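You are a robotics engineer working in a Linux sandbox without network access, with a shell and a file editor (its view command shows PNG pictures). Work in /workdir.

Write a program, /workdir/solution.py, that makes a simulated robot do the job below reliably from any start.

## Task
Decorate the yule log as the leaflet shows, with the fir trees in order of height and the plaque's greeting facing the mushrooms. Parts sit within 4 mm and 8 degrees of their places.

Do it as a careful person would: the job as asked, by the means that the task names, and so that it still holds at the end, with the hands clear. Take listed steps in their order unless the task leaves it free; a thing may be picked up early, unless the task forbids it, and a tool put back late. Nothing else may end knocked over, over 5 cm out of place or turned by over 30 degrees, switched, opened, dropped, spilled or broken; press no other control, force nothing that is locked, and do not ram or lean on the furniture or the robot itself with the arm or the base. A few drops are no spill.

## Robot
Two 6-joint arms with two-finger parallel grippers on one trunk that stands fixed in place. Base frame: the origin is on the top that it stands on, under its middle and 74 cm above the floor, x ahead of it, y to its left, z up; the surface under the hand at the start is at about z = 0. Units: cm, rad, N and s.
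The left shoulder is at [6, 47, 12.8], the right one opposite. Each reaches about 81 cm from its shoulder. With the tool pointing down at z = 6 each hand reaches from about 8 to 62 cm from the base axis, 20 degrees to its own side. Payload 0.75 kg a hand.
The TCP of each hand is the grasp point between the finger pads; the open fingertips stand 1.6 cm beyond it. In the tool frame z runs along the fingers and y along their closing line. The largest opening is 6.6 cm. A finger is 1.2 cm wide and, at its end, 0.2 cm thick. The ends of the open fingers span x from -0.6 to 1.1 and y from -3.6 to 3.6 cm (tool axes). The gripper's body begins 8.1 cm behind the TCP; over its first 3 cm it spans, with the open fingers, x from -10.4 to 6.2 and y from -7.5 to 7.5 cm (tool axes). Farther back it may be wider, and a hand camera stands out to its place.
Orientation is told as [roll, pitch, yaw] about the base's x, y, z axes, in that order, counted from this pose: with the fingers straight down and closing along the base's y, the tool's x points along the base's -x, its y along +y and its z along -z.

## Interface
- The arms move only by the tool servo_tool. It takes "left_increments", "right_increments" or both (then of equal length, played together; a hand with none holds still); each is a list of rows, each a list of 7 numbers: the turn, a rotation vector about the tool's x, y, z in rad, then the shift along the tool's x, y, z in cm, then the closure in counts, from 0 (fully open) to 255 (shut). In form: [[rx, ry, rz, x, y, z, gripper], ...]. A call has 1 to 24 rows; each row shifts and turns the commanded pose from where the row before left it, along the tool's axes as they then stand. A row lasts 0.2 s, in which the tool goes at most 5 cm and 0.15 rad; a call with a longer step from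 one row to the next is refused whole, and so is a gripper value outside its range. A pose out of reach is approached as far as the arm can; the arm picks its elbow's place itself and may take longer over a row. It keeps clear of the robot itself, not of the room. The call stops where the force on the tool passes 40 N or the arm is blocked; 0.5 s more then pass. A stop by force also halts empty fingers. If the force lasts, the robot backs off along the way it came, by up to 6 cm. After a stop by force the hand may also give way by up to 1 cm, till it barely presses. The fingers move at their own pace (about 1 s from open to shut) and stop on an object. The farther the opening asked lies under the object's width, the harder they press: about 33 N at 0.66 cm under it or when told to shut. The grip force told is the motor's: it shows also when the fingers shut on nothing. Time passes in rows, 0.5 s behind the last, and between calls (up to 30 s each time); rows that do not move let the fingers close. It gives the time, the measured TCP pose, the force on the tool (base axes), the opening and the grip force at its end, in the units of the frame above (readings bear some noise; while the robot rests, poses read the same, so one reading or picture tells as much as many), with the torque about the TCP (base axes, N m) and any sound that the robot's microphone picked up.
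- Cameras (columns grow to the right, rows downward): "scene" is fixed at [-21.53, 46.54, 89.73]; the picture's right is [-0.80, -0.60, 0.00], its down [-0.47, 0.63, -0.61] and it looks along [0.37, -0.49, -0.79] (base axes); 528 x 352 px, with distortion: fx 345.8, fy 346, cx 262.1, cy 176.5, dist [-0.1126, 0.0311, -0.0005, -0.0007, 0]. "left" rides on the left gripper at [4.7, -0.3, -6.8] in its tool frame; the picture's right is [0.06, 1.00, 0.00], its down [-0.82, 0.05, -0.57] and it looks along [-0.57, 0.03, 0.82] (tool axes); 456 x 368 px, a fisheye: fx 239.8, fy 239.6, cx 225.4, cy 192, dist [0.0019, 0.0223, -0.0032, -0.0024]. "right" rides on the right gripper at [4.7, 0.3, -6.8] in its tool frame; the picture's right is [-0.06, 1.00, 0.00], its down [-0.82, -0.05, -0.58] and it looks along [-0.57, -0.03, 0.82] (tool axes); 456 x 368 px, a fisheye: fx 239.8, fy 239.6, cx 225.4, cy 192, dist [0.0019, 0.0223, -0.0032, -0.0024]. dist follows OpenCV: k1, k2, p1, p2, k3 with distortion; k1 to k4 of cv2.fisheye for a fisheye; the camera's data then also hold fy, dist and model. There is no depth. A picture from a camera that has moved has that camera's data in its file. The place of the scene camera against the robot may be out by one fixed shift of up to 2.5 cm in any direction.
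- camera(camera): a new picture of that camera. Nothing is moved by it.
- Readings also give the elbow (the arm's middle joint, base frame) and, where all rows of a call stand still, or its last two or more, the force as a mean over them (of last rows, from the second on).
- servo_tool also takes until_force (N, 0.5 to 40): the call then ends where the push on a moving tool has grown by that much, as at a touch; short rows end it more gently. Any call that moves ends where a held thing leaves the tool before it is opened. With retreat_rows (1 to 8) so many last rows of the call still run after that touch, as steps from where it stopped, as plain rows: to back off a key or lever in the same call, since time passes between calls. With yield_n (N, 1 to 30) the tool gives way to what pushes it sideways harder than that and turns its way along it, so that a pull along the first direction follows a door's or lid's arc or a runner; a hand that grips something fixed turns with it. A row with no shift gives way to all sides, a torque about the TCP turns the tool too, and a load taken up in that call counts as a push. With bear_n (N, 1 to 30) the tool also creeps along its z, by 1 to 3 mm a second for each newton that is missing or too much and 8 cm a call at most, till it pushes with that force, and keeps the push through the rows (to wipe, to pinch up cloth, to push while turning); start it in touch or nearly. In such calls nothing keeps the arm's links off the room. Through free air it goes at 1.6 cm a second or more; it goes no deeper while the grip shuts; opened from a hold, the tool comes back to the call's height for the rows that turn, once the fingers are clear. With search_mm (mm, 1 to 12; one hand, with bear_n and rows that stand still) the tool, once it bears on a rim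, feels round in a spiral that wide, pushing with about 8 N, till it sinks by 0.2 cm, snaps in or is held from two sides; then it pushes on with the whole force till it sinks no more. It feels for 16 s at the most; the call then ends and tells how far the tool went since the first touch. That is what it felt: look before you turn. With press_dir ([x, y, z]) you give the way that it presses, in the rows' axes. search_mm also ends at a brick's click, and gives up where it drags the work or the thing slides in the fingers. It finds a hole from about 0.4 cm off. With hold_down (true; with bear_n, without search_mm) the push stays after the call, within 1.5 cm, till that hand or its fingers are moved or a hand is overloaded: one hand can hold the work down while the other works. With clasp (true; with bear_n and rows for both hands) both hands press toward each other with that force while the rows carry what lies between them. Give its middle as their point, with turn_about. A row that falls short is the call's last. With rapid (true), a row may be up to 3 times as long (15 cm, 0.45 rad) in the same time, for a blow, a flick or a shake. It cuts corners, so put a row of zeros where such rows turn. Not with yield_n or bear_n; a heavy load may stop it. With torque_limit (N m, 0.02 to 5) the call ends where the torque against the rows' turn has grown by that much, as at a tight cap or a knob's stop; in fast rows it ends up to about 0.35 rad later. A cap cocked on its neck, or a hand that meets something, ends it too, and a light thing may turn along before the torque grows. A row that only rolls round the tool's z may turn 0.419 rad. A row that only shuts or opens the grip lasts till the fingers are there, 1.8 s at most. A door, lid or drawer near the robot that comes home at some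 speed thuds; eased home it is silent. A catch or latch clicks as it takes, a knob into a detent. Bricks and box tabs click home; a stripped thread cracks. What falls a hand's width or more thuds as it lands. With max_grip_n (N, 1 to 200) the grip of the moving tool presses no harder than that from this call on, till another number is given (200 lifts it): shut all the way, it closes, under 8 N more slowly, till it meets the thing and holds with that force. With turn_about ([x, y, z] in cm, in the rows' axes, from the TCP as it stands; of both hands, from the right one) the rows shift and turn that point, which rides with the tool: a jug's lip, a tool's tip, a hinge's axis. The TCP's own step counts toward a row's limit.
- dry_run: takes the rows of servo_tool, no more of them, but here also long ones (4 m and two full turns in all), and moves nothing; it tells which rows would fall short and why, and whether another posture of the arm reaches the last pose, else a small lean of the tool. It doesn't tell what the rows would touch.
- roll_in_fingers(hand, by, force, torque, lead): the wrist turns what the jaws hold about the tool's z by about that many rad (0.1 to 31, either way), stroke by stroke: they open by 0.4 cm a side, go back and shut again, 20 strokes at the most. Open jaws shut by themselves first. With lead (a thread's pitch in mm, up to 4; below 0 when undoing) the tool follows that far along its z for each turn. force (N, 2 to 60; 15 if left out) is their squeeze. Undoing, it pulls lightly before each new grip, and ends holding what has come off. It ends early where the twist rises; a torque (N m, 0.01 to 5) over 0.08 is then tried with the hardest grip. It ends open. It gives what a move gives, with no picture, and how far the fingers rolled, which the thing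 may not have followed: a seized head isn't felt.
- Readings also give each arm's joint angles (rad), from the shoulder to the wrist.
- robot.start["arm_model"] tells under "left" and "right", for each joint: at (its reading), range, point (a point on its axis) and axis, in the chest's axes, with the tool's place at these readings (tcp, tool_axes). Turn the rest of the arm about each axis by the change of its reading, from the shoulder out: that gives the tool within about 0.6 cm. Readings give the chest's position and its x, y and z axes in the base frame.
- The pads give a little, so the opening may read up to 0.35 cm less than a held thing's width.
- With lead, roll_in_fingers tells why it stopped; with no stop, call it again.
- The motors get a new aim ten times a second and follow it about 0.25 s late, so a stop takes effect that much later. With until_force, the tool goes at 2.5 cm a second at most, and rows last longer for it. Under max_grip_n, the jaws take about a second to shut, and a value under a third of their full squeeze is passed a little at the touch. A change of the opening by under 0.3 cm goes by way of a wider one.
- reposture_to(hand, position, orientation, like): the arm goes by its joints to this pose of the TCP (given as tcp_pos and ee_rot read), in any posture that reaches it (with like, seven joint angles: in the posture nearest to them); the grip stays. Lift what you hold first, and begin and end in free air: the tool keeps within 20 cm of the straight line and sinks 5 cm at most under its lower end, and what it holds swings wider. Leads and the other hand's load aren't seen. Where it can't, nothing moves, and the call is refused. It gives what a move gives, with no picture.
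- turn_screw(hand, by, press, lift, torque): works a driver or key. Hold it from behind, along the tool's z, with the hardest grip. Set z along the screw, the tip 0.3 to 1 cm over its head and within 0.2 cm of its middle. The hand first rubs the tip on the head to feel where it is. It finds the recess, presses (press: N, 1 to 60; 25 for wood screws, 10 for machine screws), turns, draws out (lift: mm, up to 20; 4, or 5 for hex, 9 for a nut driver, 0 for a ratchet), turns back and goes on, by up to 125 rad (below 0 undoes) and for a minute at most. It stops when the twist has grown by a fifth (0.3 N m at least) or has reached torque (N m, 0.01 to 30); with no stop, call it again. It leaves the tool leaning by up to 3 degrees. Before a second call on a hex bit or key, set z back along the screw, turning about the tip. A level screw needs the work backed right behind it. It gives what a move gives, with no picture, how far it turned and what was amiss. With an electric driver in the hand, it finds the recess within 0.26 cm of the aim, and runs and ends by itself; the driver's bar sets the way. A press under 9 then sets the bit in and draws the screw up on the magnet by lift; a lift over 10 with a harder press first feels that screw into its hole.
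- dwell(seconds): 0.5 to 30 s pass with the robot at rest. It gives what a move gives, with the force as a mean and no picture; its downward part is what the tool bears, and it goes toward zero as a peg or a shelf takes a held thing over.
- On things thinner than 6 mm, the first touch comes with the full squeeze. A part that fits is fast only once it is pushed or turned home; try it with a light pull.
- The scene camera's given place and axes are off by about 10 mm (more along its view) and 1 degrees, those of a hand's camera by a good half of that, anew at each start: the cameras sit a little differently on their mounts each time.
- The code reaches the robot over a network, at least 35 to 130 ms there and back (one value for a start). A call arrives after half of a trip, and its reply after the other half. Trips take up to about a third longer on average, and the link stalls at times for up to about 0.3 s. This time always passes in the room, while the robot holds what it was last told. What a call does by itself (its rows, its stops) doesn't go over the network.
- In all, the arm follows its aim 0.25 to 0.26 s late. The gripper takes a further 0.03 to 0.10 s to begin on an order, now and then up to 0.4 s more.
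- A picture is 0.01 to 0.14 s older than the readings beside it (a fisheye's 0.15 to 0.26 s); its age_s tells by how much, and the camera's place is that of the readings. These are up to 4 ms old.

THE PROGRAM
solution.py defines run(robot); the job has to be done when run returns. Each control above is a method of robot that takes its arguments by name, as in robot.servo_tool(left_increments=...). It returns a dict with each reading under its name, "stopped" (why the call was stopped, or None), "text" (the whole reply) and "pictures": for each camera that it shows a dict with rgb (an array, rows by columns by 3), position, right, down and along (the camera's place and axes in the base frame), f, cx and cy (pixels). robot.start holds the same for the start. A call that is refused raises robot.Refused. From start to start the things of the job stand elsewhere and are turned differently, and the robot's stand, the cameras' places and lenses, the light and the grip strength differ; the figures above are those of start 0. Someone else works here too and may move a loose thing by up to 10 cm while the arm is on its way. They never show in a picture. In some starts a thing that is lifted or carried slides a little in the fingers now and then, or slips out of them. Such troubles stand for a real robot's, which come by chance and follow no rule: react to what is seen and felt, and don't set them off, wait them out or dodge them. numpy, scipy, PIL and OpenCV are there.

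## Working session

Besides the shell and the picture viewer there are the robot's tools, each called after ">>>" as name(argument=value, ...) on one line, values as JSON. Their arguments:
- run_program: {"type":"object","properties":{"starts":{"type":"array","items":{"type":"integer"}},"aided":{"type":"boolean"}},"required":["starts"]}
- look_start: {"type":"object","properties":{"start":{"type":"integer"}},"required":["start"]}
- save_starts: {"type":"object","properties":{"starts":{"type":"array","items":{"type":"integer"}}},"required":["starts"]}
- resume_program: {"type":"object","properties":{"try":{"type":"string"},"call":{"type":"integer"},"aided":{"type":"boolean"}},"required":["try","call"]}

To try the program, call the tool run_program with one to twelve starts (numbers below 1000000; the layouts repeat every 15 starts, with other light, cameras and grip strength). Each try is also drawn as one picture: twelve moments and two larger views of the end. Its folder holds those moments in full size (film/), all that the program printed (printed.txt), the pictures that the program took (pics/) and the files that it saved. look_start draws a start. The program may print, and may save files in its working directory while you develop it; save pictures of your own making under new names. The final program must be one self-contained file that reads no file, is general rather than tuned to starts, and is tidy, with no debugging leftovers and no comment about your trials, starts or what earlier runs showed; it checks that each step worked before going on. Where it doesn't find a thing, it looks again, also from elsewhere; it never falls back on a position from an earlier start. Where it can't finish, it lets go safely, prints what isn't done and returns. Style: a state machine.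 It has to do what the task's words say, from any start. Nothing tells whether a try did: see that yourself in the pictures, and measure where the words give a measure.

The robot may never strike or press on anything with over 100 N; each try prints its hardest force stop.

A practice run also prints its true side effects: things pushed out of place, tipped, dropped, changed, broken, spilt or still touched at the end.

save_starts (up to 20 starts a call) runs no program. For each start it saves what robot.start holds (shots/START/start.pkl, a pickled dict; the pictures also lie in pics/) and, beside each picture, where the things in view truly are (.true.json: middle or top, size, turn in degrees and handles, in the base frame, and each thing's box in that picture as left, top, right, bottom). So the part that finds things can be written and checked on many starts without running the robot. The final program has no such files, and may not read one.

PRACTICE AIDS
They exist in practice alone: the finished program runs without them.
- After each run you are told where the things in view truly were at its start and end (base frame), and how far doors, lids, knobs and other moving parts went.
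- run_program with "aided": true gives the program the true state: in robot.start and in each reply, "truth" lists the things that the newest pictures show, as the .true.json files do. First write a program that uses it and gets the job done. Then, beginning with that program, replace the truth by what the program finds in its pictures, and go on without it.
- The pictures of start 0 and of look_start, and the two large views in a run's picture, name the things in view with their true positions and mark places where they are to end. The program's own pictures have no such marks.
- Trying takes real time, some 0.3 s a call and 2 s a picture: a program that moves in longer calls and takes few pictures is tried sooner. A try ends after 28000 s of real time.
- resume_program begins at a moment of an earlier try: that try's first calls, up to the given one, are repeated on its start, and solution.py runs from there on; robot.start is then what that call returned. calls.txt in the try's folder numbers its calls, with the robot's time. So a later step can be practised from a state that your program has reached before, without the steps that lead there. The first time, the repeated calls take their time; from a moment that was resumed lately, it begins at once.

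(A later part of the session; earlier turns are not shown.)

```bash
cd /workdir && cat src/60_job.py
```

```text
# ---------------------------------------------------------------- the job

WIDE_VIEWS = [(18, 36, 28, -70, -10), (14, 22, 28, -90, -10), (17, 14, 25, 0, 5), (12, 28, 24, 0, -5)]
LOG_VIEWS = [(18, 8, 24, -90, -5), (19, -2, 24, -170, -5), (15, 4, 22, -10, 0), (18, 4, 19, -70, 22)]
SURVEY_SHIFTS = [(0, 0, 0, 0, 0), (2, 2, 1, 20, 0), (-1, 4, 2, 10, 5)]
SEARCH_PLACES = [(x, y, 2.0) for x in (6, 20, 33) for y in (-36, -20, 0, 20, 36)]
NUDGES = [(0, 0, 0), (0, 0, 0), (0.1, 0, 0), (-0.1, 0, 0), (0, 0.08, 0), (0, -0.08, 0), (0.2, 0, 0), (-0.2, 0, 0)]
MOST_TROUBLES, MOST_INSPECTIONS = 7, 3


class Job(Bench):
    """The state machine. Each state is a method that returns the next one; trouble leads to recover."""

    def __init__(self, robot):
        super().__init__(robot)
        self.pictures, self.sightings = [], []
        self.surveys, self.inspections, self.troubles = 0, 0, 0
        self.seat, self.part, self.moves, self.origin = None, None, [], None
        self.nudges, self.last_seen = [], np.array(SEARCH_PLACES[0])
        self.read_plaque = None

    def survey(self):
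        """Looks over the bench from high up, calibrates cameras and arms on the log, and finds all things."""
        wide, close = (np.add(views, SURVEY_SHIFTS[self.surveys]) for views in (WIDE_VIEWS, LOG_VIEWS))
        self.surveys += 1
        for hand in self.hands:
            hand.sweep(wide[0])
        for hand in self.hands:
            pictures = [hand.sweep(view) for view in (*wide[:2], *close, *wide[2:])]
            self.pictures += pictures
            if not any(picture.eye is hand.eye for picture, _ in self.sightings):
                hand.eye.calibrate(pictures)
            self.sightings += sight_log(pictures[2:-2])
        if all(sum(picture.eye is hand.eye for picture, _ in self.sightings) >= 3 for hand in self.hands):
            self.log.pose = calibrate(self.sightings)
            for picture in self.pictures:
                picture.refresh()
            self.mast.pose, self.leaflet = find_mast(self.pictures), find_leaflet(self.pictures, self.log)
            self.take_stock(self.pictures, KINDS)
        if self.surveys < len(SURVEY_SHIFTS) and (not self.leaflet or any(self.lacking(shape) > 0 for shape in KINDS)):
            return self.survey
        return self.choose if self.leaflet else self.finish

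    def choose(self):
        """Picks the next seat of the leaflet's current step, a part for it and the grips."""
        seats = next((seats for step in self.steps if (seats := [seat for seat in step if not seat.part])), None)
        if seats is None:
            return self.inspect
        if self.troubles > MOST_TROUBLES:
            return self.finish
        self.seat, self.part, self.moves = seats[0], None, []
        if self.lacking(self.seat.shape) > 0:
            return self.search
        parts = [part for part in self.loose if part.shape is self.seat.shape]
        if self.seat.shape is PLAQUE and self.read_plaque is not parts[0]:
            return self.read
        groups = [[part] for part in parts if not part.stands] + [[part for part in parts if part.stands]]
        for group in filter(None, groups):
            self.part, self.moves = self.plan(group, seats)
            if self.moves:
                self.seat = self.moves[-1].seat
                return self.fetch
        self.loose.remove(self.part)
        self.last_seen = self.part.middle
        raise Trouble(f"no grip brings the {self.seat.name} to its place")

    def search(self):
        """Looks for a missing part: first where it was last seen, then ever farther from there."""
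        shape, examined, headings = self.seat.shape, [], np.add((0, 120, 240), 40 * self.troubles)
        places = sorted(SEARCH_PLACES, key=lambda place: np.linalg.norm(place - self.last_seen))
        for place in (self.last_seen, *places):
            pictures = self.look_at(np.r_[place[:2], 2.0], headings, 10, 16)
            known = list(self.loose)
            self.take_stock(pictures, [shape])
            for stem in [part for part in self.loose if part.shape is STEM and part not in known]:
                if lean_of(best_outline(pictures, STEM, stem.middle, self.things(stem))) > 0.6:
                    self.loose.remove(stem)
            for point in stray_patches(pictures, shape, self.things())[:6]:
                if self.lacking(shape) > 0 and all(np.linalg.norm(point - other) > 1.5 + shape.radius for other in examined):
                    examined.append(point)
                    self.loose += filter(None, [find_fallen(self.look_at(point, headings, 20, 9), shape, point, self.things())])
            if self.lacking(shape) <= 0:
                return self.choose
        self.troubles += 3
        raise Trouble(f"a {shape.kind} is nowhere to be seen")

    def read(self):
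        """Finds out which face of the plaque bears the greeting."""
        plaque = next(part for part in self.loose if part.shape is PLAQUE)
        headings = np.degrees(yaw_of(plaque.pose)) + np.array([90, -90]) + 25 * (self.troubles % 3 - 1) * bool(self.troubles)
        side = greeting_side(self.look_at(plaque.middle, headings, 35, 8), plaque, self.things(plaque))
        if side is None:
            self.loose.remove(plaque)
            self.last_seen = plaque.middle
            raise Trouble("the plaque's greeting cannot be made out")
        plaque.pose = plaque.pose @ flat_pose(0, 0, np.pi * (side > 0))
        self.read_plaque = plaque
        return self.choose

    def fetch(self):
        """Comes over the part, corrects by two pictures, grips it and lifts it clear."""
        move, part = self.moves[0], self.part
        hand, kind, stood = move.hand, kind_of(part), part.stands
        part.pose, self.last_seen = move.source, part.middle
        self.rest(self.other(hand))
        self.travel(hand, way_to(part, part.pose, move.grip)[0])
        hand.set_gap(kind.open_gap)
        self.loose.remove(part)
        for stage in (1, 2):
            picture = hand.look()
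            if stage == 1:
                part.pose = slid([picture], part, 1.25, 0.25, others=self.things())[0]
            pivot, spread = (part.pose, IN_VIEW) if stood else (pose(part.middle), LYING_IN_VIEW)
            fit = fit_either(picture, part, self.things(), pivot, spread, spread)
            if not fit.confirmed(0.7):
                raise Trouble(f"the {part.shape.kind} is not where it was")
            part.pose = upright(fit.pose, fit.pose[2, 3]) if stood else fit.pose
            hand.settle(way_to(part, part.pose, move.grip)[stage])
        if part.shape is PLATE and not stood:
            part.pose = raised(part.pose)
            hand.go(part.pose @ move.grip, step=0.5)
        hand.grasp(part, self.things(), JUST_GRIPPED if stood else PICKED_UP)
        self.origin = hand, part.pose
        hand.go(shifted(hand.pose, (kind.depth + 1.2) * UP), step=0.7)
        self.nudges = list(NUDGES)
        if self.seat.anchor is TABLE:
            return self.lay_down
        if kind.half and (len(self.moves) > 1 or not stood):
            return self.show
        return self.hand_over if len(self.moves) > 1 else self.carry

    def lay_down(self):
        """Puts the part on the table; a stem that is let go nearly upright rights itself."""
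        move = self.moves[0]
        tool = move.target @ move.grip
        self.travel(move.hand, shifted(tool, LOOK_HEIGHT * UP))
        move.hand.settle(shifted(tool, 0.6 * UP))
        move.hand.go(shifted(tool, -0.15 * UP), step=0.25, free=False)
        return self.release

    def show(self):
        """Holds a flat part up for the other hand's camera: only its face tells whether it has turned in the fingers."""
        hand, shape = self.moves[0].hand, self.part.shape
        viewer = self.other(hand)
        views = [grip((0, 0, shape.height / 2), 45, heading) @ pose((0, 0, -9)) for heading in (90, -90)]
        _, at, view = min(((*self.meeting(shape, hand, viewer, inverse(hand.load.pose), view, self.things()), view)
                           for view in views), key=lambda option: option[0])
        if at is not None:
            self.travel(hand, hand.putting(at))
            viewer.set_gap(FULL_GAP)
            self.travel(viewer, at @ view)
            hand.see_face(viewer.look(), self.things())
            self.rest(viewer)
        return self.hand_over if len(self.moves) > 1 else self.carry

    def hand_over(self):
        """Passes the part to the other hand, in the air."""
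        giver, taker = (move.hand for move in self.moves)
        kind, taken = KINDS[self.part.shape], self.moves[1].grip
        self.travel(giver, giver.putting(self.moves[0].target))
        giver.see_load(giver.look(), self.things())
        part = giver.carried()
        others = self.things() + body_of(giver.chain, giver.q, giver.gap)
        taker.set_gap(kind.open_gap)
        self.travel(taker, part.pose @ taken @ DRAWN_BACK)
        for back in (1.5, 0.0):
            fit = Fit(taker.look(), part, (0.6, 0.4, 0.3, 0.015, 0.01, 0.015), (14, 10, 6, 4, 3, 2), others,
                      plain=True)
            if not fit.holds(10, 0.5):
                raise Trouble("the part is not seen in the other hand")
            part.pose = fit.pose
            taker.settle(part.pose @ taken @ pose((0, 0, -back)))
        taker.grasp(part, others)
        giver.let_go(kind.open_gap)
        giver.go(giver.pose @ DRAWN_BACK, step=1.5)
        self.moves.pop(0)
        self.rest(giver)
        return self.carry

    def carry(self):
        """Brings the part to just above its seat."""
        move, seat = self.moves[0], self.seat
        hand, kind = move.hand, KINDS[seat.shape]
        seat.local = seat.local @ flat_pose(0, 0, yaw_of(move.target) - yaw_of(seat.pose))
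        entering = kind.entering(move.grip)
        for _ in range(3):
            aim = seat.pose
            self.travel(hand, hand.putting(shifted(aim, seat.aside) @ entering, kind.depth + HOVER))
            self.aim_at_seat(hand)
            if np.linalg.norm(move.target[:2, 3] - aim[:2, 3]) < 1.5:
                break
        hand.go(hand.putting(move.target @ entering, kind.depth + 1.0), step=0.6)
        return self.insert

    def aim_at_seat(self, hand):
        picture = hand.look()
        hand.see_load(picture, self.things())
        target = self.see_seat(picture, self.seat, [hand.carried()])
        if target is None:
            raise Trouble(f"the {self.seat.anchor.shape.kind} is not where it was")
        self.moves[0].target = target

    def insert(self):
        """Lowers the part into its seat; where it is held up, lifts it, looks and tries again."""
        move, seat = self.moves[0], self.seat
        hand, kind = move.hand, KINDS[seat.shape]
        entering = kind.entering(move.grip)
        hand.go(hand.putting(move.target @ entering, kind.depth + 0.6), step=0.4)
        self.aim_at_seat(hand)
        target = shifted(move.target, hand.pose[:3, :3] @ self.nudges.pop(0) * (1, 1, 0) - 0.05 * seat.aside)
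        hand.poise(target @ entering, kind.depth + 0.25)
        sunk = kind.depth - 0.6
        if not kind.half or hand.lower(target @ entering, sunk) < 0.33:
            if kind.half:
                for inward, lean in ((-0.1, 1.0), (-0.17, 0.4), (-0.2, 0.0)):
                    hand.go(hand.putting(target @ kind.entering(move.grip, inward, lean), sunk), step=0.2, free=False)
                target = target @ kind.entering(move.grip, -0.05, 0.0)
            if hand.lower(target, -0.3) < 0.58:
                return self.release
        if not self.nudges:
            raise Trouble(f"the {seat.name} does not go in")
        if kind.half and len(self.nudges) % 3 == 1:
            hand.go(hand.putting(move.target @ entering, kind.depth + HOVER), step=0.6)
            return self.show
        return self.insert

    def release(self):
        """Lets go of the part and rises clear of it."""
        hand, seat = self.moves[0].hand, self.seat
        hand.let_go(KINDS[seat.shape].loose_gap)
        self.part.pose, seat.part = seat.pose, self.part
        if seat not in self.seats:
            self.loose.append(self.part)
            self.troubles += 1
        hand.draw_off(LOOK_HEIGHT * UP)
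        return self.verify if seat in self.seats else self.choose

    def verify(self):
        """Sees that the part sits in its place; in doubt it looks from elsewhere."""
        if not self.sits(self.seat, [self.moves[0].hand.look()]):
            self.recheck(self.seat)
        self.troubles, self.shunned = 0, []
        return self.choose

    def sits(self, seat, pictures):
        """Whether the pictures, each counted by how much of a placed part it should show, have it in its place."""
        vote, middle = 0, (0, 0, seat.shape.height / 2)
        for picture in pictures:
            if (place := self.see_seat(picture, seat)) is not None:
                part, others = Thing(seat.shape, place), self.things(seat.part)
                fit = fit_either(picture, part, others, part.pose, IN_PLACE, OUT_OF_PLACE)
                off = inverse(part.pose) @ fit.pose
                good = fit.confirmed(0.8) and np.linalg.norm(apply(off, middle) - middle) < 0.36 and lean_of(off) < 0.105
                vote += fit.expected if good else -fit.expected
        return vote >= 10

    def recheck(self, seat):
        if not self.sits(seat, self.look_at(seat.part.middle, (0, 70, -70), 25, 9)):
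            self.last_seen, seat.part = seat.part.middle, None
            raise Trouble(f"the {seat.name} does not sit in its place")

    def inspect(self):
        """Looks the finished log over."""
        self.inspections += 1
        if self.inspections > MOST_INSPECTIONS:
            return self.finish
        pictures = [picture for y in (7, -7) for picture in
                    self.look_at(apply(self.log.pose, (-1, y, 5)), [np.degrees(yaw_of(self.log.pose)) - 6 * y], 20, 15)]
        covered = [seat for seat in self.seats if seat.shape is STEM]
        for seat in self.seats:
            if seat not in covered and not self.sits(seat, pictures):
                self.recheck(seat)
        return self.finish

    def recover(self):
        """After trouble: frees the hands and draws them back, so that the step can begin anew."""
        self.troubles += 1
        if self.troubles > MOST_TROUBLES:
            return self.finish
        if self.moves:
            move = self.moves[0]
            self.shunned.append((move.hand, (move.target if move.hand.load else move.source) @ move.grip))
            self.moves = []
        self.free_hands()
        return self.choose if self.leaflet else self.survey

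    def free_hands(self):
        for hand in self.hands:
            if hand.load and not hand.holds():
                self.last_seen, hand.load = hand.carried().middle, None
        for hand in sorted(self.hands, key=lambda hand: bool(hand.load)):
            if hand.load:
                self.set_down(hand)
            hand.let_go(min(hand.gap + 1.0, FULL_GAP))
            if self.other(hand).load and self.other(hand).carried().distance(hand.pose[:3, 3]) < LOOK_HEIGHT:
                hand.draw_off(-LOOK_HEIGHT * hand.pose[:3, 2])
            elif hand.pose[2, 3] < 14:
                hand.back_off()
            self.rest(hand)

    def set_down(self, hand):
        """Puts the held part back where it was taken from, or else on a free spot of the table."""
        part = hand.carried()
        depth = KINDS[part.shape].depth
        planner = Planner(hand.chain, self.things(), hand.gap + 1)
        spots = [flat_pose(*point[:2], yaw_of(part.pose)) for point in self.free_spots(part, part.shape.radius + 2)]
        for spot in ([self.origin[1]] if self.origin[0] is hand else []) + spots:
            if planner.stance(hand.putting(spot), hand.putting(spot, LOOK_HEIGHT)) < np.inf:
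                if part.middle[2] < 14:
                    hand.draw_off((depth + 1) * UP)
                self.travel(hand, hand.putting(spot, depth + HOVER))
                hand.poise(spot, depth + 0.3)
                hand.lower(spot, -0.2)
                self.loose.append(Thing(part.shape, spot))
                return

    def finish(self):
        """Leaves the hands empty and clear, and says what is not done."""
        for _ in range(2):
            with contextlib.suppress(Trouble):
                self.free_hands()
                break
        undone = [seat.name for seat in self.seats if not seat.part]
        print("Not done: " + ", ".join(undone) if undone else "The yule log is decorated.")
        return None


def run(robot):
    job = Job(robot)
    state = job.survey
    while state:
        try:
            state = state()
        except (Trouble, robot.Refused) as trouble:
            print(f"{state.__name__}: {trouble}")
            state = None if state == job.finish else job.recover
```

```bash
cd /workdir && cat src/40_planning.py src/50_bench.py
```

```text
# ---------------------------------------------------------------- keeping clear

LINK = Shape("link", [lathe([(3.2, -2), (3.2, 32)], sides=8)])
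PALM_SKIN, LINK_SKIN = PALM.skin(1.4), LINK.skin(3.0)
FINGER_SKIN = FINGERS[1].skin(0.8)
# The robot refuses to bring a hand, as its joints read, near the mast or into this zone around its own base.
BASE_ZONE = Shape("base zone", [lathe([(12.15, 0), (12.15, 9.3)], sides=8)])
TRAVEL_ROOM, LEAST_ROOM, AMPLE_ROOM = 1.8, 0.3, 1.4
REST = (18, 34, 26, -60, -5)


def link_pose(a, b):
    axis = np.cross(UP, b - a)
    return pose(a, unit(axis) * np.arctan2(np.linalg.norm(axis), (b - a)[2]))


def body_of(chain, q, gap):
    """An arm as things that the other arm keeps clear of."""
    tool, _, joints = chain.frames(q + chain.errors(q))
    return [*fingers_of(tool, gap), Thing(PALM, tool), Thing(LINK, link_pose(joints[2], joints[4]))]


class Planner:
    """Postures and routes for one arm, with a given opening and load, among obstacles."""

    def __init__(self, chain, obstacles, gap, load=None):
        self.chain, self.obstacles = chain, obstacles
        fingers = FINGER_SKIN + (0, gap / 2, 0)
        cargo = np.zeros((0, 3)) if load is None else apply(load.pose, load.shape.skin(0.8))
        self.hand = np.vstack([fingers, fingers * (1, -1, 1), PALM_SKIN])
        self.points = np.vstack([cargo, self.hand])
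        self.zones = [(Thing(BASE_ZONE, flat_pose(*chain.points[0, :2], np.pi / 8)), 0.0), (Thing(MAST), 0.9)]
        self.allowance = np.r_[np.interp(self.points[:, 2], (-16, -7, 0, 1.6), (2.0, 1.3, 0.45, 0.25)),
                               np.full(len(LINK_SKIN), 2.5)]

    def room(self, q, allowance):
        """For the robot's own rule, the table and each obstacle: its distance from the arm, in allowances."""
        tool, _, joints = self.chain.frames(q + self.chain.errors(q))
        points = np.vstack([apply(tool, self.points), apply(link_pose(joints[2], joints[4]), LINK_SKIN)])
        allowance = np.broadcast_to(allowance, len(points))
        read = apply(self.chain.read_pose(q), self.hand)
        apart = min(zone.distance(read).min() - margin for zone, margin in self.zones)
        out = [LEAST_ROOM + (0.02 + 0.7 * apart if apart > 0 else max(0.02 + 0.05 * apart, 0) + min(apart + 0.4, 0)),
               (points[:, 2] / allowance).min()]
        for thing in self.obstacles:
            away = points - apply(thing.pose, thing.shape.centre)
            near = np.einsum("ij,ij->i", away, away) < (thing.shape.extent + 3.5) ** 2
            out.append((thing.distance(points[near]) / allowance[near]).min() if near.any() else AMPLE_ROOM)
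        return np.minimum(out, AMPLE_ROOM)

    def stance(self, tool, *more):
        """What it costs to work at a pose and go on from there to more; infinite if it can't be done."""
        q = self.chain.posture(tool) if tool[2, 2] < -0.25 else None
        if q is None:
            return np.inf
        rooms, strain = [], 0.0
        for T in (tool, *more):
            q = self.chain.solve_true(T, q)
            if q is None or not self.chain.allows(q, 0.12) or q[2] < 0.45:
                return np.inf
            rooms.append(self.room(q, self.allowance))
            if rooms[-1].min() < LEAST_ROOM:
                return np.inf
            stretch = 2 * max(0.9 - q[2], 0) ** 2 + (max(0.72 - q[2], 0) / 0.07) ** 2
            strain = max(strain, stretch + max(0.7 - q[4], 0) + 0.02 * q[5] ** 2 + 0.1 * q[3] ** 2)
        least = np.min(rooms, axis=0)
        return strain + (np.square(AMPLE_ROOM - least) / np.minimum(1.5 * least, 1)).sum()

    def waypoints(self, start, end):
        ends = [self.chain.true_pose(q) for q in (start, end)]
        shifts = [rise * UP for rise in (2.5, 5, 8, 12, 17)] + [(x, y, 2.5) for x, y in ((-5, 0), (-3, 5), (-3, -5), (4, 0))]
        found = [self.chain.solve_true(shifted(T, shift), q) for T, q in zip(ends, (start, end)) for shift in shifts]
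        rest = self.chain.viewpoint(*REST)
        found.append(self.chain.posture(rest))
        for T in (*ends, self.chain.true_pose((start + end) / 2), rest):
            for place in itertools.product((13, 19), self.chain.side * np.array([6, 16, 26]), (17, 24)):
                found.append(self.chain.posture(shifted(T, place - T[:3, 3])))
        return [q for q in found if q is not None and self.chain.allows(q)]

    def route(self, start, end, step):
        """Joint readings, about step apart at the hand, of a short way that keeps clear; None if there is none."""
        nodes = np.array([start, end, *self.waypoints(start, end)])
        places = np.array([self.chain.true_pose(q)[:3, 3] for q in nodes])
        lengths = np.maximum(np.linalg.norm(places[:, None] - places, axis=2), 14 * np.abs(nodes[:, None] - nodes).max(axis=2))
        costs = lengths + 4 + 0.1 * (places[:, 2:] + places[:, 2])
        tight = np.array([self.room(q, TRAVEL_ROOM) for q in (start, end)])

        def between(a, b, spacing):
            return np.linspace(nodes[a], nodes[b], int(lengths[a, b] / spacing) + 2)[1:]

        def is_clear(q):
            off = np.linalg.norm(places[:2] - self.chain.true_pose(q)[:3, 3], axis=1, keepdims=True)
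            return np.all(self.room(q, TRAVEL_ROOM) >= np.minimum((tight - 0.15 + 0.06 * off).min(axis=0), 1.0))

        checked = set()
        while True:
            total, before = dijkstra(costs, indices=0, return_predecessors=True)
            if np.isinf(total[1]):
                return None
            legs, node = [], 1
            while node:
                legs.insert(0, (before[node], node))
                node = before[node]
            for a, b in legs:
                if (a, b) not in checked and not all(is_clear(q) for q in between(a, b, 1.5)):
                    costs[a, b] = costs[b, a] = np.inf
                    break
                checked.add((a, b))
            else:
                return [q for a, b in legs for q in (*between(a, b, step), nodes[b])]


# ---------------------------------------------------------------- grips and seats

CONTACT = np.array([0.32, 0.0, 1.15])
ROUND, TWO_WAYS, ONE_WAY = np.radians(np.arange(0, 360, 10)), (0.0, np.pi), (0.0,)
HOLE_DEPTH, SLOT_DEPTH, SOCKET_DEPTH = 2.38, 1.2, 0.72
LEAD, HOVER, LOOK_HEIGHT = 0.95, 1.6, 4.5


def grip(point, tilt, heading=0):
    """The tool's pose in a part's frame, with the pads closing on that point."""
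    return tool_pose(point, heading, tilt) @ pose(-CONTACT)


def grips(point, tilts, heading=0, cost=0.0, best=25):
    """Grips with their costs; best is the tilt at which the camera has the best view of the held part."""
    return [(cost + ((tilt - best) / 35) ** 2, grip(point, tilt, heading)) for tilt in tilts]


def round_grips(above, tilts, best=25):
    """Grips on a round part that keep the fingertips above that height."""
    return [option for tilt, angle in zip(tilts, np.radians(tilts))
            for option in grips((0, 0, above + 0.47 * np.cos(angle) + 0.5 * abs(np.sin(angle))), [tilt], best=best)]


class Kind:
    """How a shape is handled: its grips, the turns that change nothing, its width between the pads,
    how deep it goes into its seat and, if it is flat, half its length."""

    def __init__(self, grips, turns, width, depth, half=0.0, spare=2.2):
        self.grips, self.width, self.depth, self.half = grips, width, depth, half
        self.turns = [flat_pose(0, 0, turn) for turn in turns]
        self.open_gap, self.loose_gap = min(width + spare, FULL_GAP), width + 1.0

    def entering(self, grip, inward=0.3, lean=1.0):
        """How the part stands against its seat as it enters: a flat one leads with the corner that the camera sees."""
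        if not self.half:
            return np.eye(4)
        near = np.sign(apply(grip, (4.5, 0, -7))[0])
        corner = np.array([near * self.half, 0, 0])
        return pose(corner - (near * inward, 0, 0), (0, near * lean * LEAD / self.half / 2, 0)) @ pose(-corner)


TILTS, FINE_TILTS = (-15, -5, 5, 15, 25, 35), (-25, -15, -5, 1, 5, 9, 15, 25, 35)
KINDS = {PLATE: Kind(grips((-2.9, 0, 7.15), range(5, 56, 10)) + grips((2.9, 0, 7.15), (-25, -15), cost=1.0),
                     TWO_WAYS, 0.6, 1.24, 4.0),
         PLAQUE: Kind(grips((-0.6, 0, 2.6), TILTS) + grips((0.6, 0, 2.6), TILTS, 180), ONE_WAY, 0.5, SLOT_DEPTH, 3.05),
         STEM: Kind(round_grips(0.8, FINE_TILTS), ROUND, 2.08, RING_TOP - BOARD_TOP),
         CAP: Kind(round_grips(0.15, FINE_TILTS), ROUND, 3.4, SOCKET_DEPTH),
         **{tree: Kind(round_grips(2.62, (5, 15, 25, 33, 40), best=45), ROUND, 2 * tree.radius, HOLE_DEPTH)
            for tree in TREES}}
# A round part that lies is taken at a slant, so that the hand can tilt it upright.
LYING = {STEM: Kind([*grips((0, 0, 1.2), (-46, -53, -60, 55, 62), cost=-1.0, best=0),
                     *grips((0.25, 0, 1.2), (-70, -90, -110), best=0), *grips((-0.25, 0, 1.2), (80, 100), best=0)],
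                    ROUND, 2.08, RING_TOP - BOARD_TOP, spare=1.1),
         **{tree: Kind(grips((0, 0, 3.3), (-52, -56, -60, -80, -100, -120, -135, 66, 70, 90, 110, 130), cost=-2.0, best=0),
                       ROUND, 2 * tree.radius, HOLE_DEPTH, spare=1.1) for tree in TREES}}
LYING_LEAN, SELF_RIGHTING = {STEM: np.pi / 2, **{tree: 1.91 for tree in TREES}}, 0.3
DRAWN_BACK = pose((0, 0, -LOOK_HEIGHT))


def kind_of(part):
    return LYING[part.shape] if lean_of(part.pose) > 0.6 and part.shape in LYING else KINDS[part.shape]


def resting(shape, lean):
    """The pose of a round shape that touches the table with its axis leaning by that much."""
    turned = pose(turn=(0, lean, 0))
    lowest = min(apply(turned, solid.corners)[:, 2].min() for solid in shape.solids)
    return shifted(turned, (-np.sin(lean) * shape.height / 2, 0, -lowest))


def alike(part):
    """The poses that all describe the part as it rests, as far as a grip may start from them."""
    if part.shape is PLATE and not part.stands:
        return [T for T in part.pose @ SQUARE if abs(T[2, 0]) < 0.35 and T[2, 2] > -0.1]
    return [T for T in part.pose @ KINDS[part.shape].turns if abs(T[2, 1]) < 0.45]


def raised(plate):
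    """A leaning plate's pose after it has been tipped up about its lower edge far enough to be gripped."""
    lean = np.arctan2(abs(plate[2, 1]), plate[2, 2])
    return plate @ pose(turn=(np.sign(plate[2, 1]) * (np.clip(lean - 0.44, 0, 0.78) - lean), 0, 0))


def way_to(part, at, grip):
    """The tool's poses on its way to a part: for two looks, with the fingers around it, and for closing them.

    The lower finger hooks under a leaning plate's upper edge and tips it up.
    """
    around = closing = at @ grip
    if part.stands:
        return [shifted(closing, LOOK_HEIGHT * UP), shifted(closing, 1.5 * UP), around, closing]
    if part.shape is PLATE:
        edge, closing = (0, -0.3 * np.sign(at[2, 1]), PLATE.height), raised(at) @ grip
        aside = 0.8 * np.sign(at[2, 1]) * raised(at)[:3, 1]
        around = shifted(closing, apply(at, edge) - apply(raised(at), edge) + aside)
    return [around @ DRAWN_BACK, around @ pose((0, 0, -2.2)), around, closing]


class Seat:
    """The place of one part, in the frame of its anchor, and the side from which the part comes down to it."""

    def __init__(self, name, shape, anchor, local, aside=(0, 0, 0)):
        self.name, self.shape, self.anchor, self.local = name, shape, anchor, local
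        self.aside, self.part = np.array(aside, float), None

    @property
    def pose(self):
        return self.anchor.pose @ self.local


def leaflet_steps(log):
    """The seats, grouped by the leaflet's steps and in their order."""
    sides = ("left", "middle", "right")
    return [[Seat(f"{name} end plate", PLATE, log, flat_pose(LOG_X, side * GROOVE_Y, 0, BOARD_TOP), (0, 0.9 * side, 0))
             for name, side in (("left", 1), ("right", -1))],
            *([Seat(f"{name} fir tree", tree, log, flat_pose(LOG_X, y, 0, LOG_TOP - HOLE_DEPTH))]
              for name, tree, y in zip(("tall", "medium", "small"), TREES, HOLES_Y)),
            [Seat("plaque", PLAQUE, log, flat_pose(LOG_X, SLOT_Y, -np.pi / 2, LOG_TOP - SLOT_DEPTH))],
            [Seat(f"{name} stem", STEM, log, flat_pose(*at, 0, BOARD_TOP)) for name, at in zip(sides, RINGS)],
            [Seat(f"{name} cap", CAP, log, flat_pose(*at, 0, BOARD_TOP + STEM.height - SOCKET_DEPTH))
             for name, at in zip(sides, RINGS)]]


# ---------------------------------------------------------------- the bench

HANDOVER_COST, PARKING_COST, HOPELESS = 5, 5, 100
TABLE = Thing(None)
HOLDERS = {RACK: ([PLATE, PLATE, PLAQUE], RACK_PITCH, RACK_FLOOR), BLOCK: (TREES, BLOCK_PITCH, 0.6)}


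class Move:
    """One grip on a part: the hand, the grip in the part's frame, the part's poses before and after, and its seat."""

    def __init__(self, cost, hand, grip, source, target, seat=None):
        self.cost, self.hand, self.grip, self.source, self.target, self.seat = cost, hand, grip, source, target, seat


def cost_of(moves):
    return sum(move.cost for move in moves) if moves else HOPELESS


class Bench:
    """What is known to stand where, and how the hands get about among it."""

    def __init__(self, robot):
        self.hands = [Hand(robot, "left"), Hand(robot, "right")]
        self.mast, self.log, self.leaflet = Thing(MAST), Thing(LOG), None
        self.fixtures = [self.mast, Thing(WALL),
                         *(Thing(ARM_BASE, flat_pose(*hand.chain.points[0, :2])) for hand in self.hands)]
        self.steps = leaflet_steps(self.log)
        self.seats = [seat for step in self.steps for seat in step]
        self.holders, self.loose = [], []
        self.shunned = []

    def things(self, *without):
        placed = [seat.part for seat in self.seats if seat.part]
        return [thing for thing in (*self.fixtures, self.log, self.leaflet, *self.holders, *self.loose, *placed)
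                if thing is not None and thing not in without]

    def other(self, hand):
        return self.hands[hand is self.hands[0]]

    def lacking(self, shape):
        """How many parts of a shape are still needed and not known to be anywhere."""
        return (sum(seat.shape is shape and not seat.part for seat in self.seats)
                - sum(part.shape is shape for part in self.loose))

    # ------------------------------------------------------------ keeping track

    def see_seat(self, picture, seat, others=()):
        """A seat's pose as this picture shows it, or None; that is what counts for the hand that took the picture."""
        anchor = seat.anchor
        others, near = [*self.things(anchor), *others], anchor.pose
        for reach in (0, 1.5, 11):
            if reach:
                near = slid([picture], anchor, reach, 0.25 + reach / 25, np.radians(np.arange(-3, 4) * (1 + reach / 2)), others)[0]
            fit = Fit(picture, Thing(anchor.shape, near), (0.4, 0.4, 0.25, 0.006, 0.006, 0.02), (10, 6, 4, 3, 2, 2),
                      others, pivot=near @ pose(seat.local[:3, 3]))
            if fit.holds(30, 0.55):
                anchor.pose = upright(fit.pose)
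                for filled in (other for other in self.seats if other.part):
                    filled.part.pose = filled.pose
                return fit.pose @ seat.local
        return None

    def take_stock(self, pictures, shapes):
        """Brings the holders, and the parts of these shapes that stand in them or on the table, up to date."""
        for shape, (contents, pitch, floor) in HOLDERS.items():
            if set(contents) & set(shapes):
                old = [holder for holder in self.holders if holder.shape is shape]
                held = [part for part in self.loose if part.shape in contents and any(
                    holder.distance(part.pose[:3, 3]) < 0.5 for holder in old)]
                holder = find_holder(pictures, shape, self.things(*old, *held))
                if holder:
                    self.loose = [part for part in self.loose if part not in held]
                    self.holders = [holder, *(other for other in self.holders if other not in old)]
                    wanted = [kind for kind in set(contents) for _ in range(self.lacking(kind))]
                    self.loose += find_in_holder(pictures, holder, wanted, pitch, floor, self.things(holder))
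        for shape in {STEM, CAP} & set(shapes):
            old = [part for part in self.loose if part.shape is shape and part.stands]
            found = find_standing(pictures, shape, self.things(*old))
            self.loose = found + [part for part in self.loose if part not in old or (
                all(np.linalg.norm(part.middle - new.middle) > 2 * shape.radius for new in found)
                and sum(picture.sees(part.middle[None], self.things(part))[0] for picture in pictures) < 2)]

    # ------------------------------------------------------------ moving about

    def travel(self, hand, goal):
        other = self.other(hand)
        obstacles = self.things() + body_of(other.chain, other.q, other.gap) + ([other.carried()] if other.load else [])
        end = hand.chain.posture(goal)
        path = None if end is None else Planner(hand.chain, obstacles, hand.gap, hand.load).route(
            hand.q, end, 2.5 if hand.load else 3.5)
        if path is None:
            raise Trouble(f"the {hand.name} arm finds no clear way")
        hand.follow(path)

    def rest(self, hand):
        rest = hand.chain.viewpoint(*REST)
        if np.linalg.norm(hand.pose[:3, 3] - rest[:3, 3]) > 3:
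            self.travel(hand, rest)

    def look_at(self, point, headings, tilt, distance):
        """Pictures of a point, one along about each heading (degrees) for which an empty hand finds a place."""
        pictures = []
        for heading in headings:
            options = []
            for hand in (hand for hand in self.hands if not hand.load):
                planner = Planner(hand.chain, self.things(), FULL_GAP)
                for turn, lean, back in itertools.product((0, -25, 25), (0, -15, -30), (0, 4)):
                    view = grip(point, tilt + lean, heading + turn) @ pose((0, 0, -distance - back))
                    cost = planner.stance(view, shifted(view, -UP), shifted(view, 2 * UP))
                    options.append((cost + abs(turn) / 60 - lean / 30 + back / 10 - hand.chain.side * point[1] / 8, hand, view))
            for cost, hand, view in sorted(options, key=lambda option: option[0])[:3]:
                if cost < np.inf:
                    with contextlib.suppress(Trouble):
                        self.rest(self.other(hand))
                        self.travel(hand, view)
                        hand.set_gap(FULL_GAP)
                        pictures.append(hand.look())
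                        break
        return pictures

    # ------------------------------------------------------------ planning

    def stances(self, kind, poses, way, gap, obstacles):
        """For each hand and grip: the least cost of going the tool's way at one of a part's poses, and that pose."""
        planners = {hand: Planner(hand.chain, obstacles, gap) for hand in self.hands}

        def cost(hand, at, grip):
            tried = sum(who is hand and np.abs(inverse(tool) @ at @ grip - np.eye(4)).max(axis=0) @ (1, 1, 1, 0.1) < 0.8
                        for who, tool in self.shunned)
            slope = 0 if kind.half else at[2, 1]
            return planners[hand].stance(*way(at, grip)) + 3 * tried + 20 * slope ** 2

        return {hand: [min(((cost(hand, at, grip), at) for at in poses), key=lambda pair: pair[0], default=(np.inf, None))
                       for _, grip in kind.grips] for hand in self.hands}

    def picks(self, part, obstacles):
        def way(at, grip):
            above, _, around, closing = way_to(part, at, grip)
            return [closing, above] + ([] if part.stands else [around, shifted(closing, 2.5 * UP)])

        kind = kind_of(part)
        return self.stances(kind, alike(part), way, kind.open_gap, obstacles)

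    def places(self, kind, seat, obstacles, onward=0.0):
        """As stances, for putting a part into a seat; each entry also names the seat."""
        def way(at, grip):
            entering = at @ kind.entering(grip) @ grip
            return [at @ grip, shifted(at @ grip, LOOK_HEIGHT * UP)] + [
                shifted(entering, by) for by in ((kind.depth - 0.6) * UP, seat.aside + (kind.depth + HOVER) * UP) if kind.half]

        poses = alike(Thing(seat.shape, seat.pose))
        if seat.anchor is TABLE and kind is LYING.get(seat.shape) and lean_of(seat.pose) < 0.01:
            poses = [T @ resting(seat.shape, lean) for T in poses[::2] for lean in (-SELF_RIGHTING, 0, SELF_RIGHTING)]
        return {hand: [(cost + onward, at, seat) for cost, at in options]
                for hand, options in self.stances(kind, poses, way, kind.loose_gap, obstacles).items()}

    def meeting(self, shape, giver, taker, given, taken, obstacles):
        """The cheapest pose in the air at which one hand can take the part from the other."""
        gap, best = KINDS[shape].open_gap, (np.inf, None)
        giving = Planner(giver.chain, obstacles, gap)
        for x, y, yaw in itertools.product((15, 19), (-5, 5), np.radians(np.arange(0, 360, 30))):
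            at = flat_pose(x, y, yaw, 11.0)
            cost = giving.stance(at @ given, at @ given @ DRAWN_BACK)
            if cost < best[0]:
                body = body_of(giver.chain, giver.chain.posture(at @ given), gap)
                cost += Planner(taker.chain, obstacles + body, gap).stance(at @ taken, at @ taken @ DRAWN_BACK)
                best = min(best, (cost, at), key=lambda pair: pair[0])
        return best

    def handover(self, part, picks, places):
        """The two moves that bring a part to its seat by way of both hands, or None."""
        kind, options = kind_of(part), []
        skin = np.vstack([PALM_SKIN, *(apply(finger.pose, finger.shape.skin(0.8)) for finger in fingers_of(np.eye(4), 1.5))])
        for giver in self.hands:
            taker = self.other(giver)
            for (i, (_, given)), (j, (cost, taken)), turn in itertools.product(enumerate(kind.grips), enumerate(kind.grips), kind.turns):
                cost += picks[giver][i][0] + places[taker][j][0] + 0.2 * kind.grips[i][0]
                if cost < np.inf:
                    points = apply(turn @ taken, skin)
                    apart = min(thing.distance(points).min() for thing in (Thing(PALM, given), *fingers_of(given, 1.5)))
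                    if apart > 1.0:
                        options.append((cost + max(2.5 - apart, 0), giver, taker, i, j, turn))
        for cost, giver, taker, i, j, turn in sorted(options, key=lambda option: option[0])[:8]:
            given, taken = kind.grips[i][1], turn @ kind.grips[j][1]
            extra, at = self.meeting(part.shape, giver, taker, given, taken, self.things(part))
            if at is not None:
                _, target, seat = places[taker][j]
                return [Move(cost, giver, given, picks[giver][i][1], at),
                        Move(extra + HANDOVER_COST, taker, taken, at, target @ inverse(turn), seat)]
        return None

    def single(self, kind, picks, places):
        """The cheapest way to bring a part from one pose to another in one grip."""
        return min((Move(cost + pick[0] + place[0], hand, grip, pick[1], *place[1:]) for hand in self.hands
                    for (cost, grip), pick, place in zip(kind.grips, picks[hand], places[hand])),
                   key=lambda move: move.cost)

    def free_spots(self, part, margin):
        """Points on the table with that much room around them, the nearest to the part first."""
        points = [np.array([x, y, 0.0]) for x in range(2, 34, 4) for y in range(-40, 41, 4)]
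        return sorted((point for point in points if free_of(point, self.things(part), margin)),
                      key=lambda point: np.linalg.norm(point - part.middle))

    def spots(self, part):
        """Where a part can be put down between two grips: the places where it stands, and those where it lies."""
        shape, table = part.shape, self.free_spots(part, 4.0)[:36:3]
        standing = [Seat(shape.kind, shape, TABLE, pose(point)) for point in table if shape in (STEM, CAP)]
        for holder in self.holders:
            contents, pitch, floor = HOLDERS[holder.shape]
            for k, turn in itertools.product((-1, 0, 1), TWO_WAYS if shape in contents else ()):
                spot = Seat(shape.kind, shape, holder, flat_pose(0, k * pitch, turn, floor))
                if all(other.distance(spot.pose[:3, 3]) > 1.5 for other in self.loose if other is not part):
                    standing.append(spot)
        if kind_of(part) is KINDS[shape]:
            return [standing]
        return [standing, [Seat(shape.kind, shape, TABLE, pose(point, yaw * UP) @ resting(shape, LYING_LEAN[shape]))
                           for point in table for yaw in ROUND[::4]]]

    def parking(self, part, picks, seat):
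        """A move to a place from which the part can be gripped better, or None."""
        kind, obstacles = kind_of(part), self.things(part)
        places = {either: self.places(either, seat, obstacles) for either in {kind, KINDS[part.shape]}}
        for spots in self.spots(part):
            before = dict(places)
            for spot in spots:
                parked = Thing(part.shape, spot.pose)
                onward = self.single(kind_of(parked), self.picks(parked, obstacles), before[kind_of(parked)]).cost
                if onward < np.inf:
                    there = self.places(kind, spot, obstacles, onward + PARKING_COST)
                    places[kind] = {hand: [min(pair, key=lambda place: place[0]) for pair in zip(there[hand], places[kind][hand])]
                                    for hand in self.hands}
            move = self.single(kind, picks, places[kind])
            if move.cost < np.inf:
                return [move]
        return None

    def plan(self, parts, seats):
        """The part to take next, of some that rest alike, and the moves that bring it to one of the seats or nearer."""
        kind = kind_of(parts[0])
        picks = {part: self.picks(part, self.things(part)) for part in parts}
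        places = {seat: self.places(kind, seat, self.things(*parts)) for seat in seats}
        ways = {}
        for part, seat in itertools.product(parts, seats):
            move = self.single(kind, picks[part], places[seat])
            passed = self.handover(part, picks[part], places[seat]) if move.cost > HANDOVER_COST else None
            ways[part, seat] = min(passed, [move], key=cost_of)
        count = min(len(parts), len(seats))
        pairs = min((list(zip(some, chosen)) for some in itertools.permutations(parts, count)
                     for chosen in itertools.combinations(seats, count)),
                    key=lambda pairs: sum(cost_of(ways[pair]) for pair in pairs))
        part, seat = max(pairs, key=lambda pair: cost_of(ways[pair]) if ways[pair] else -1)
        return part, ways[part, seat] or self.parking(part, picks[part], seat)
```

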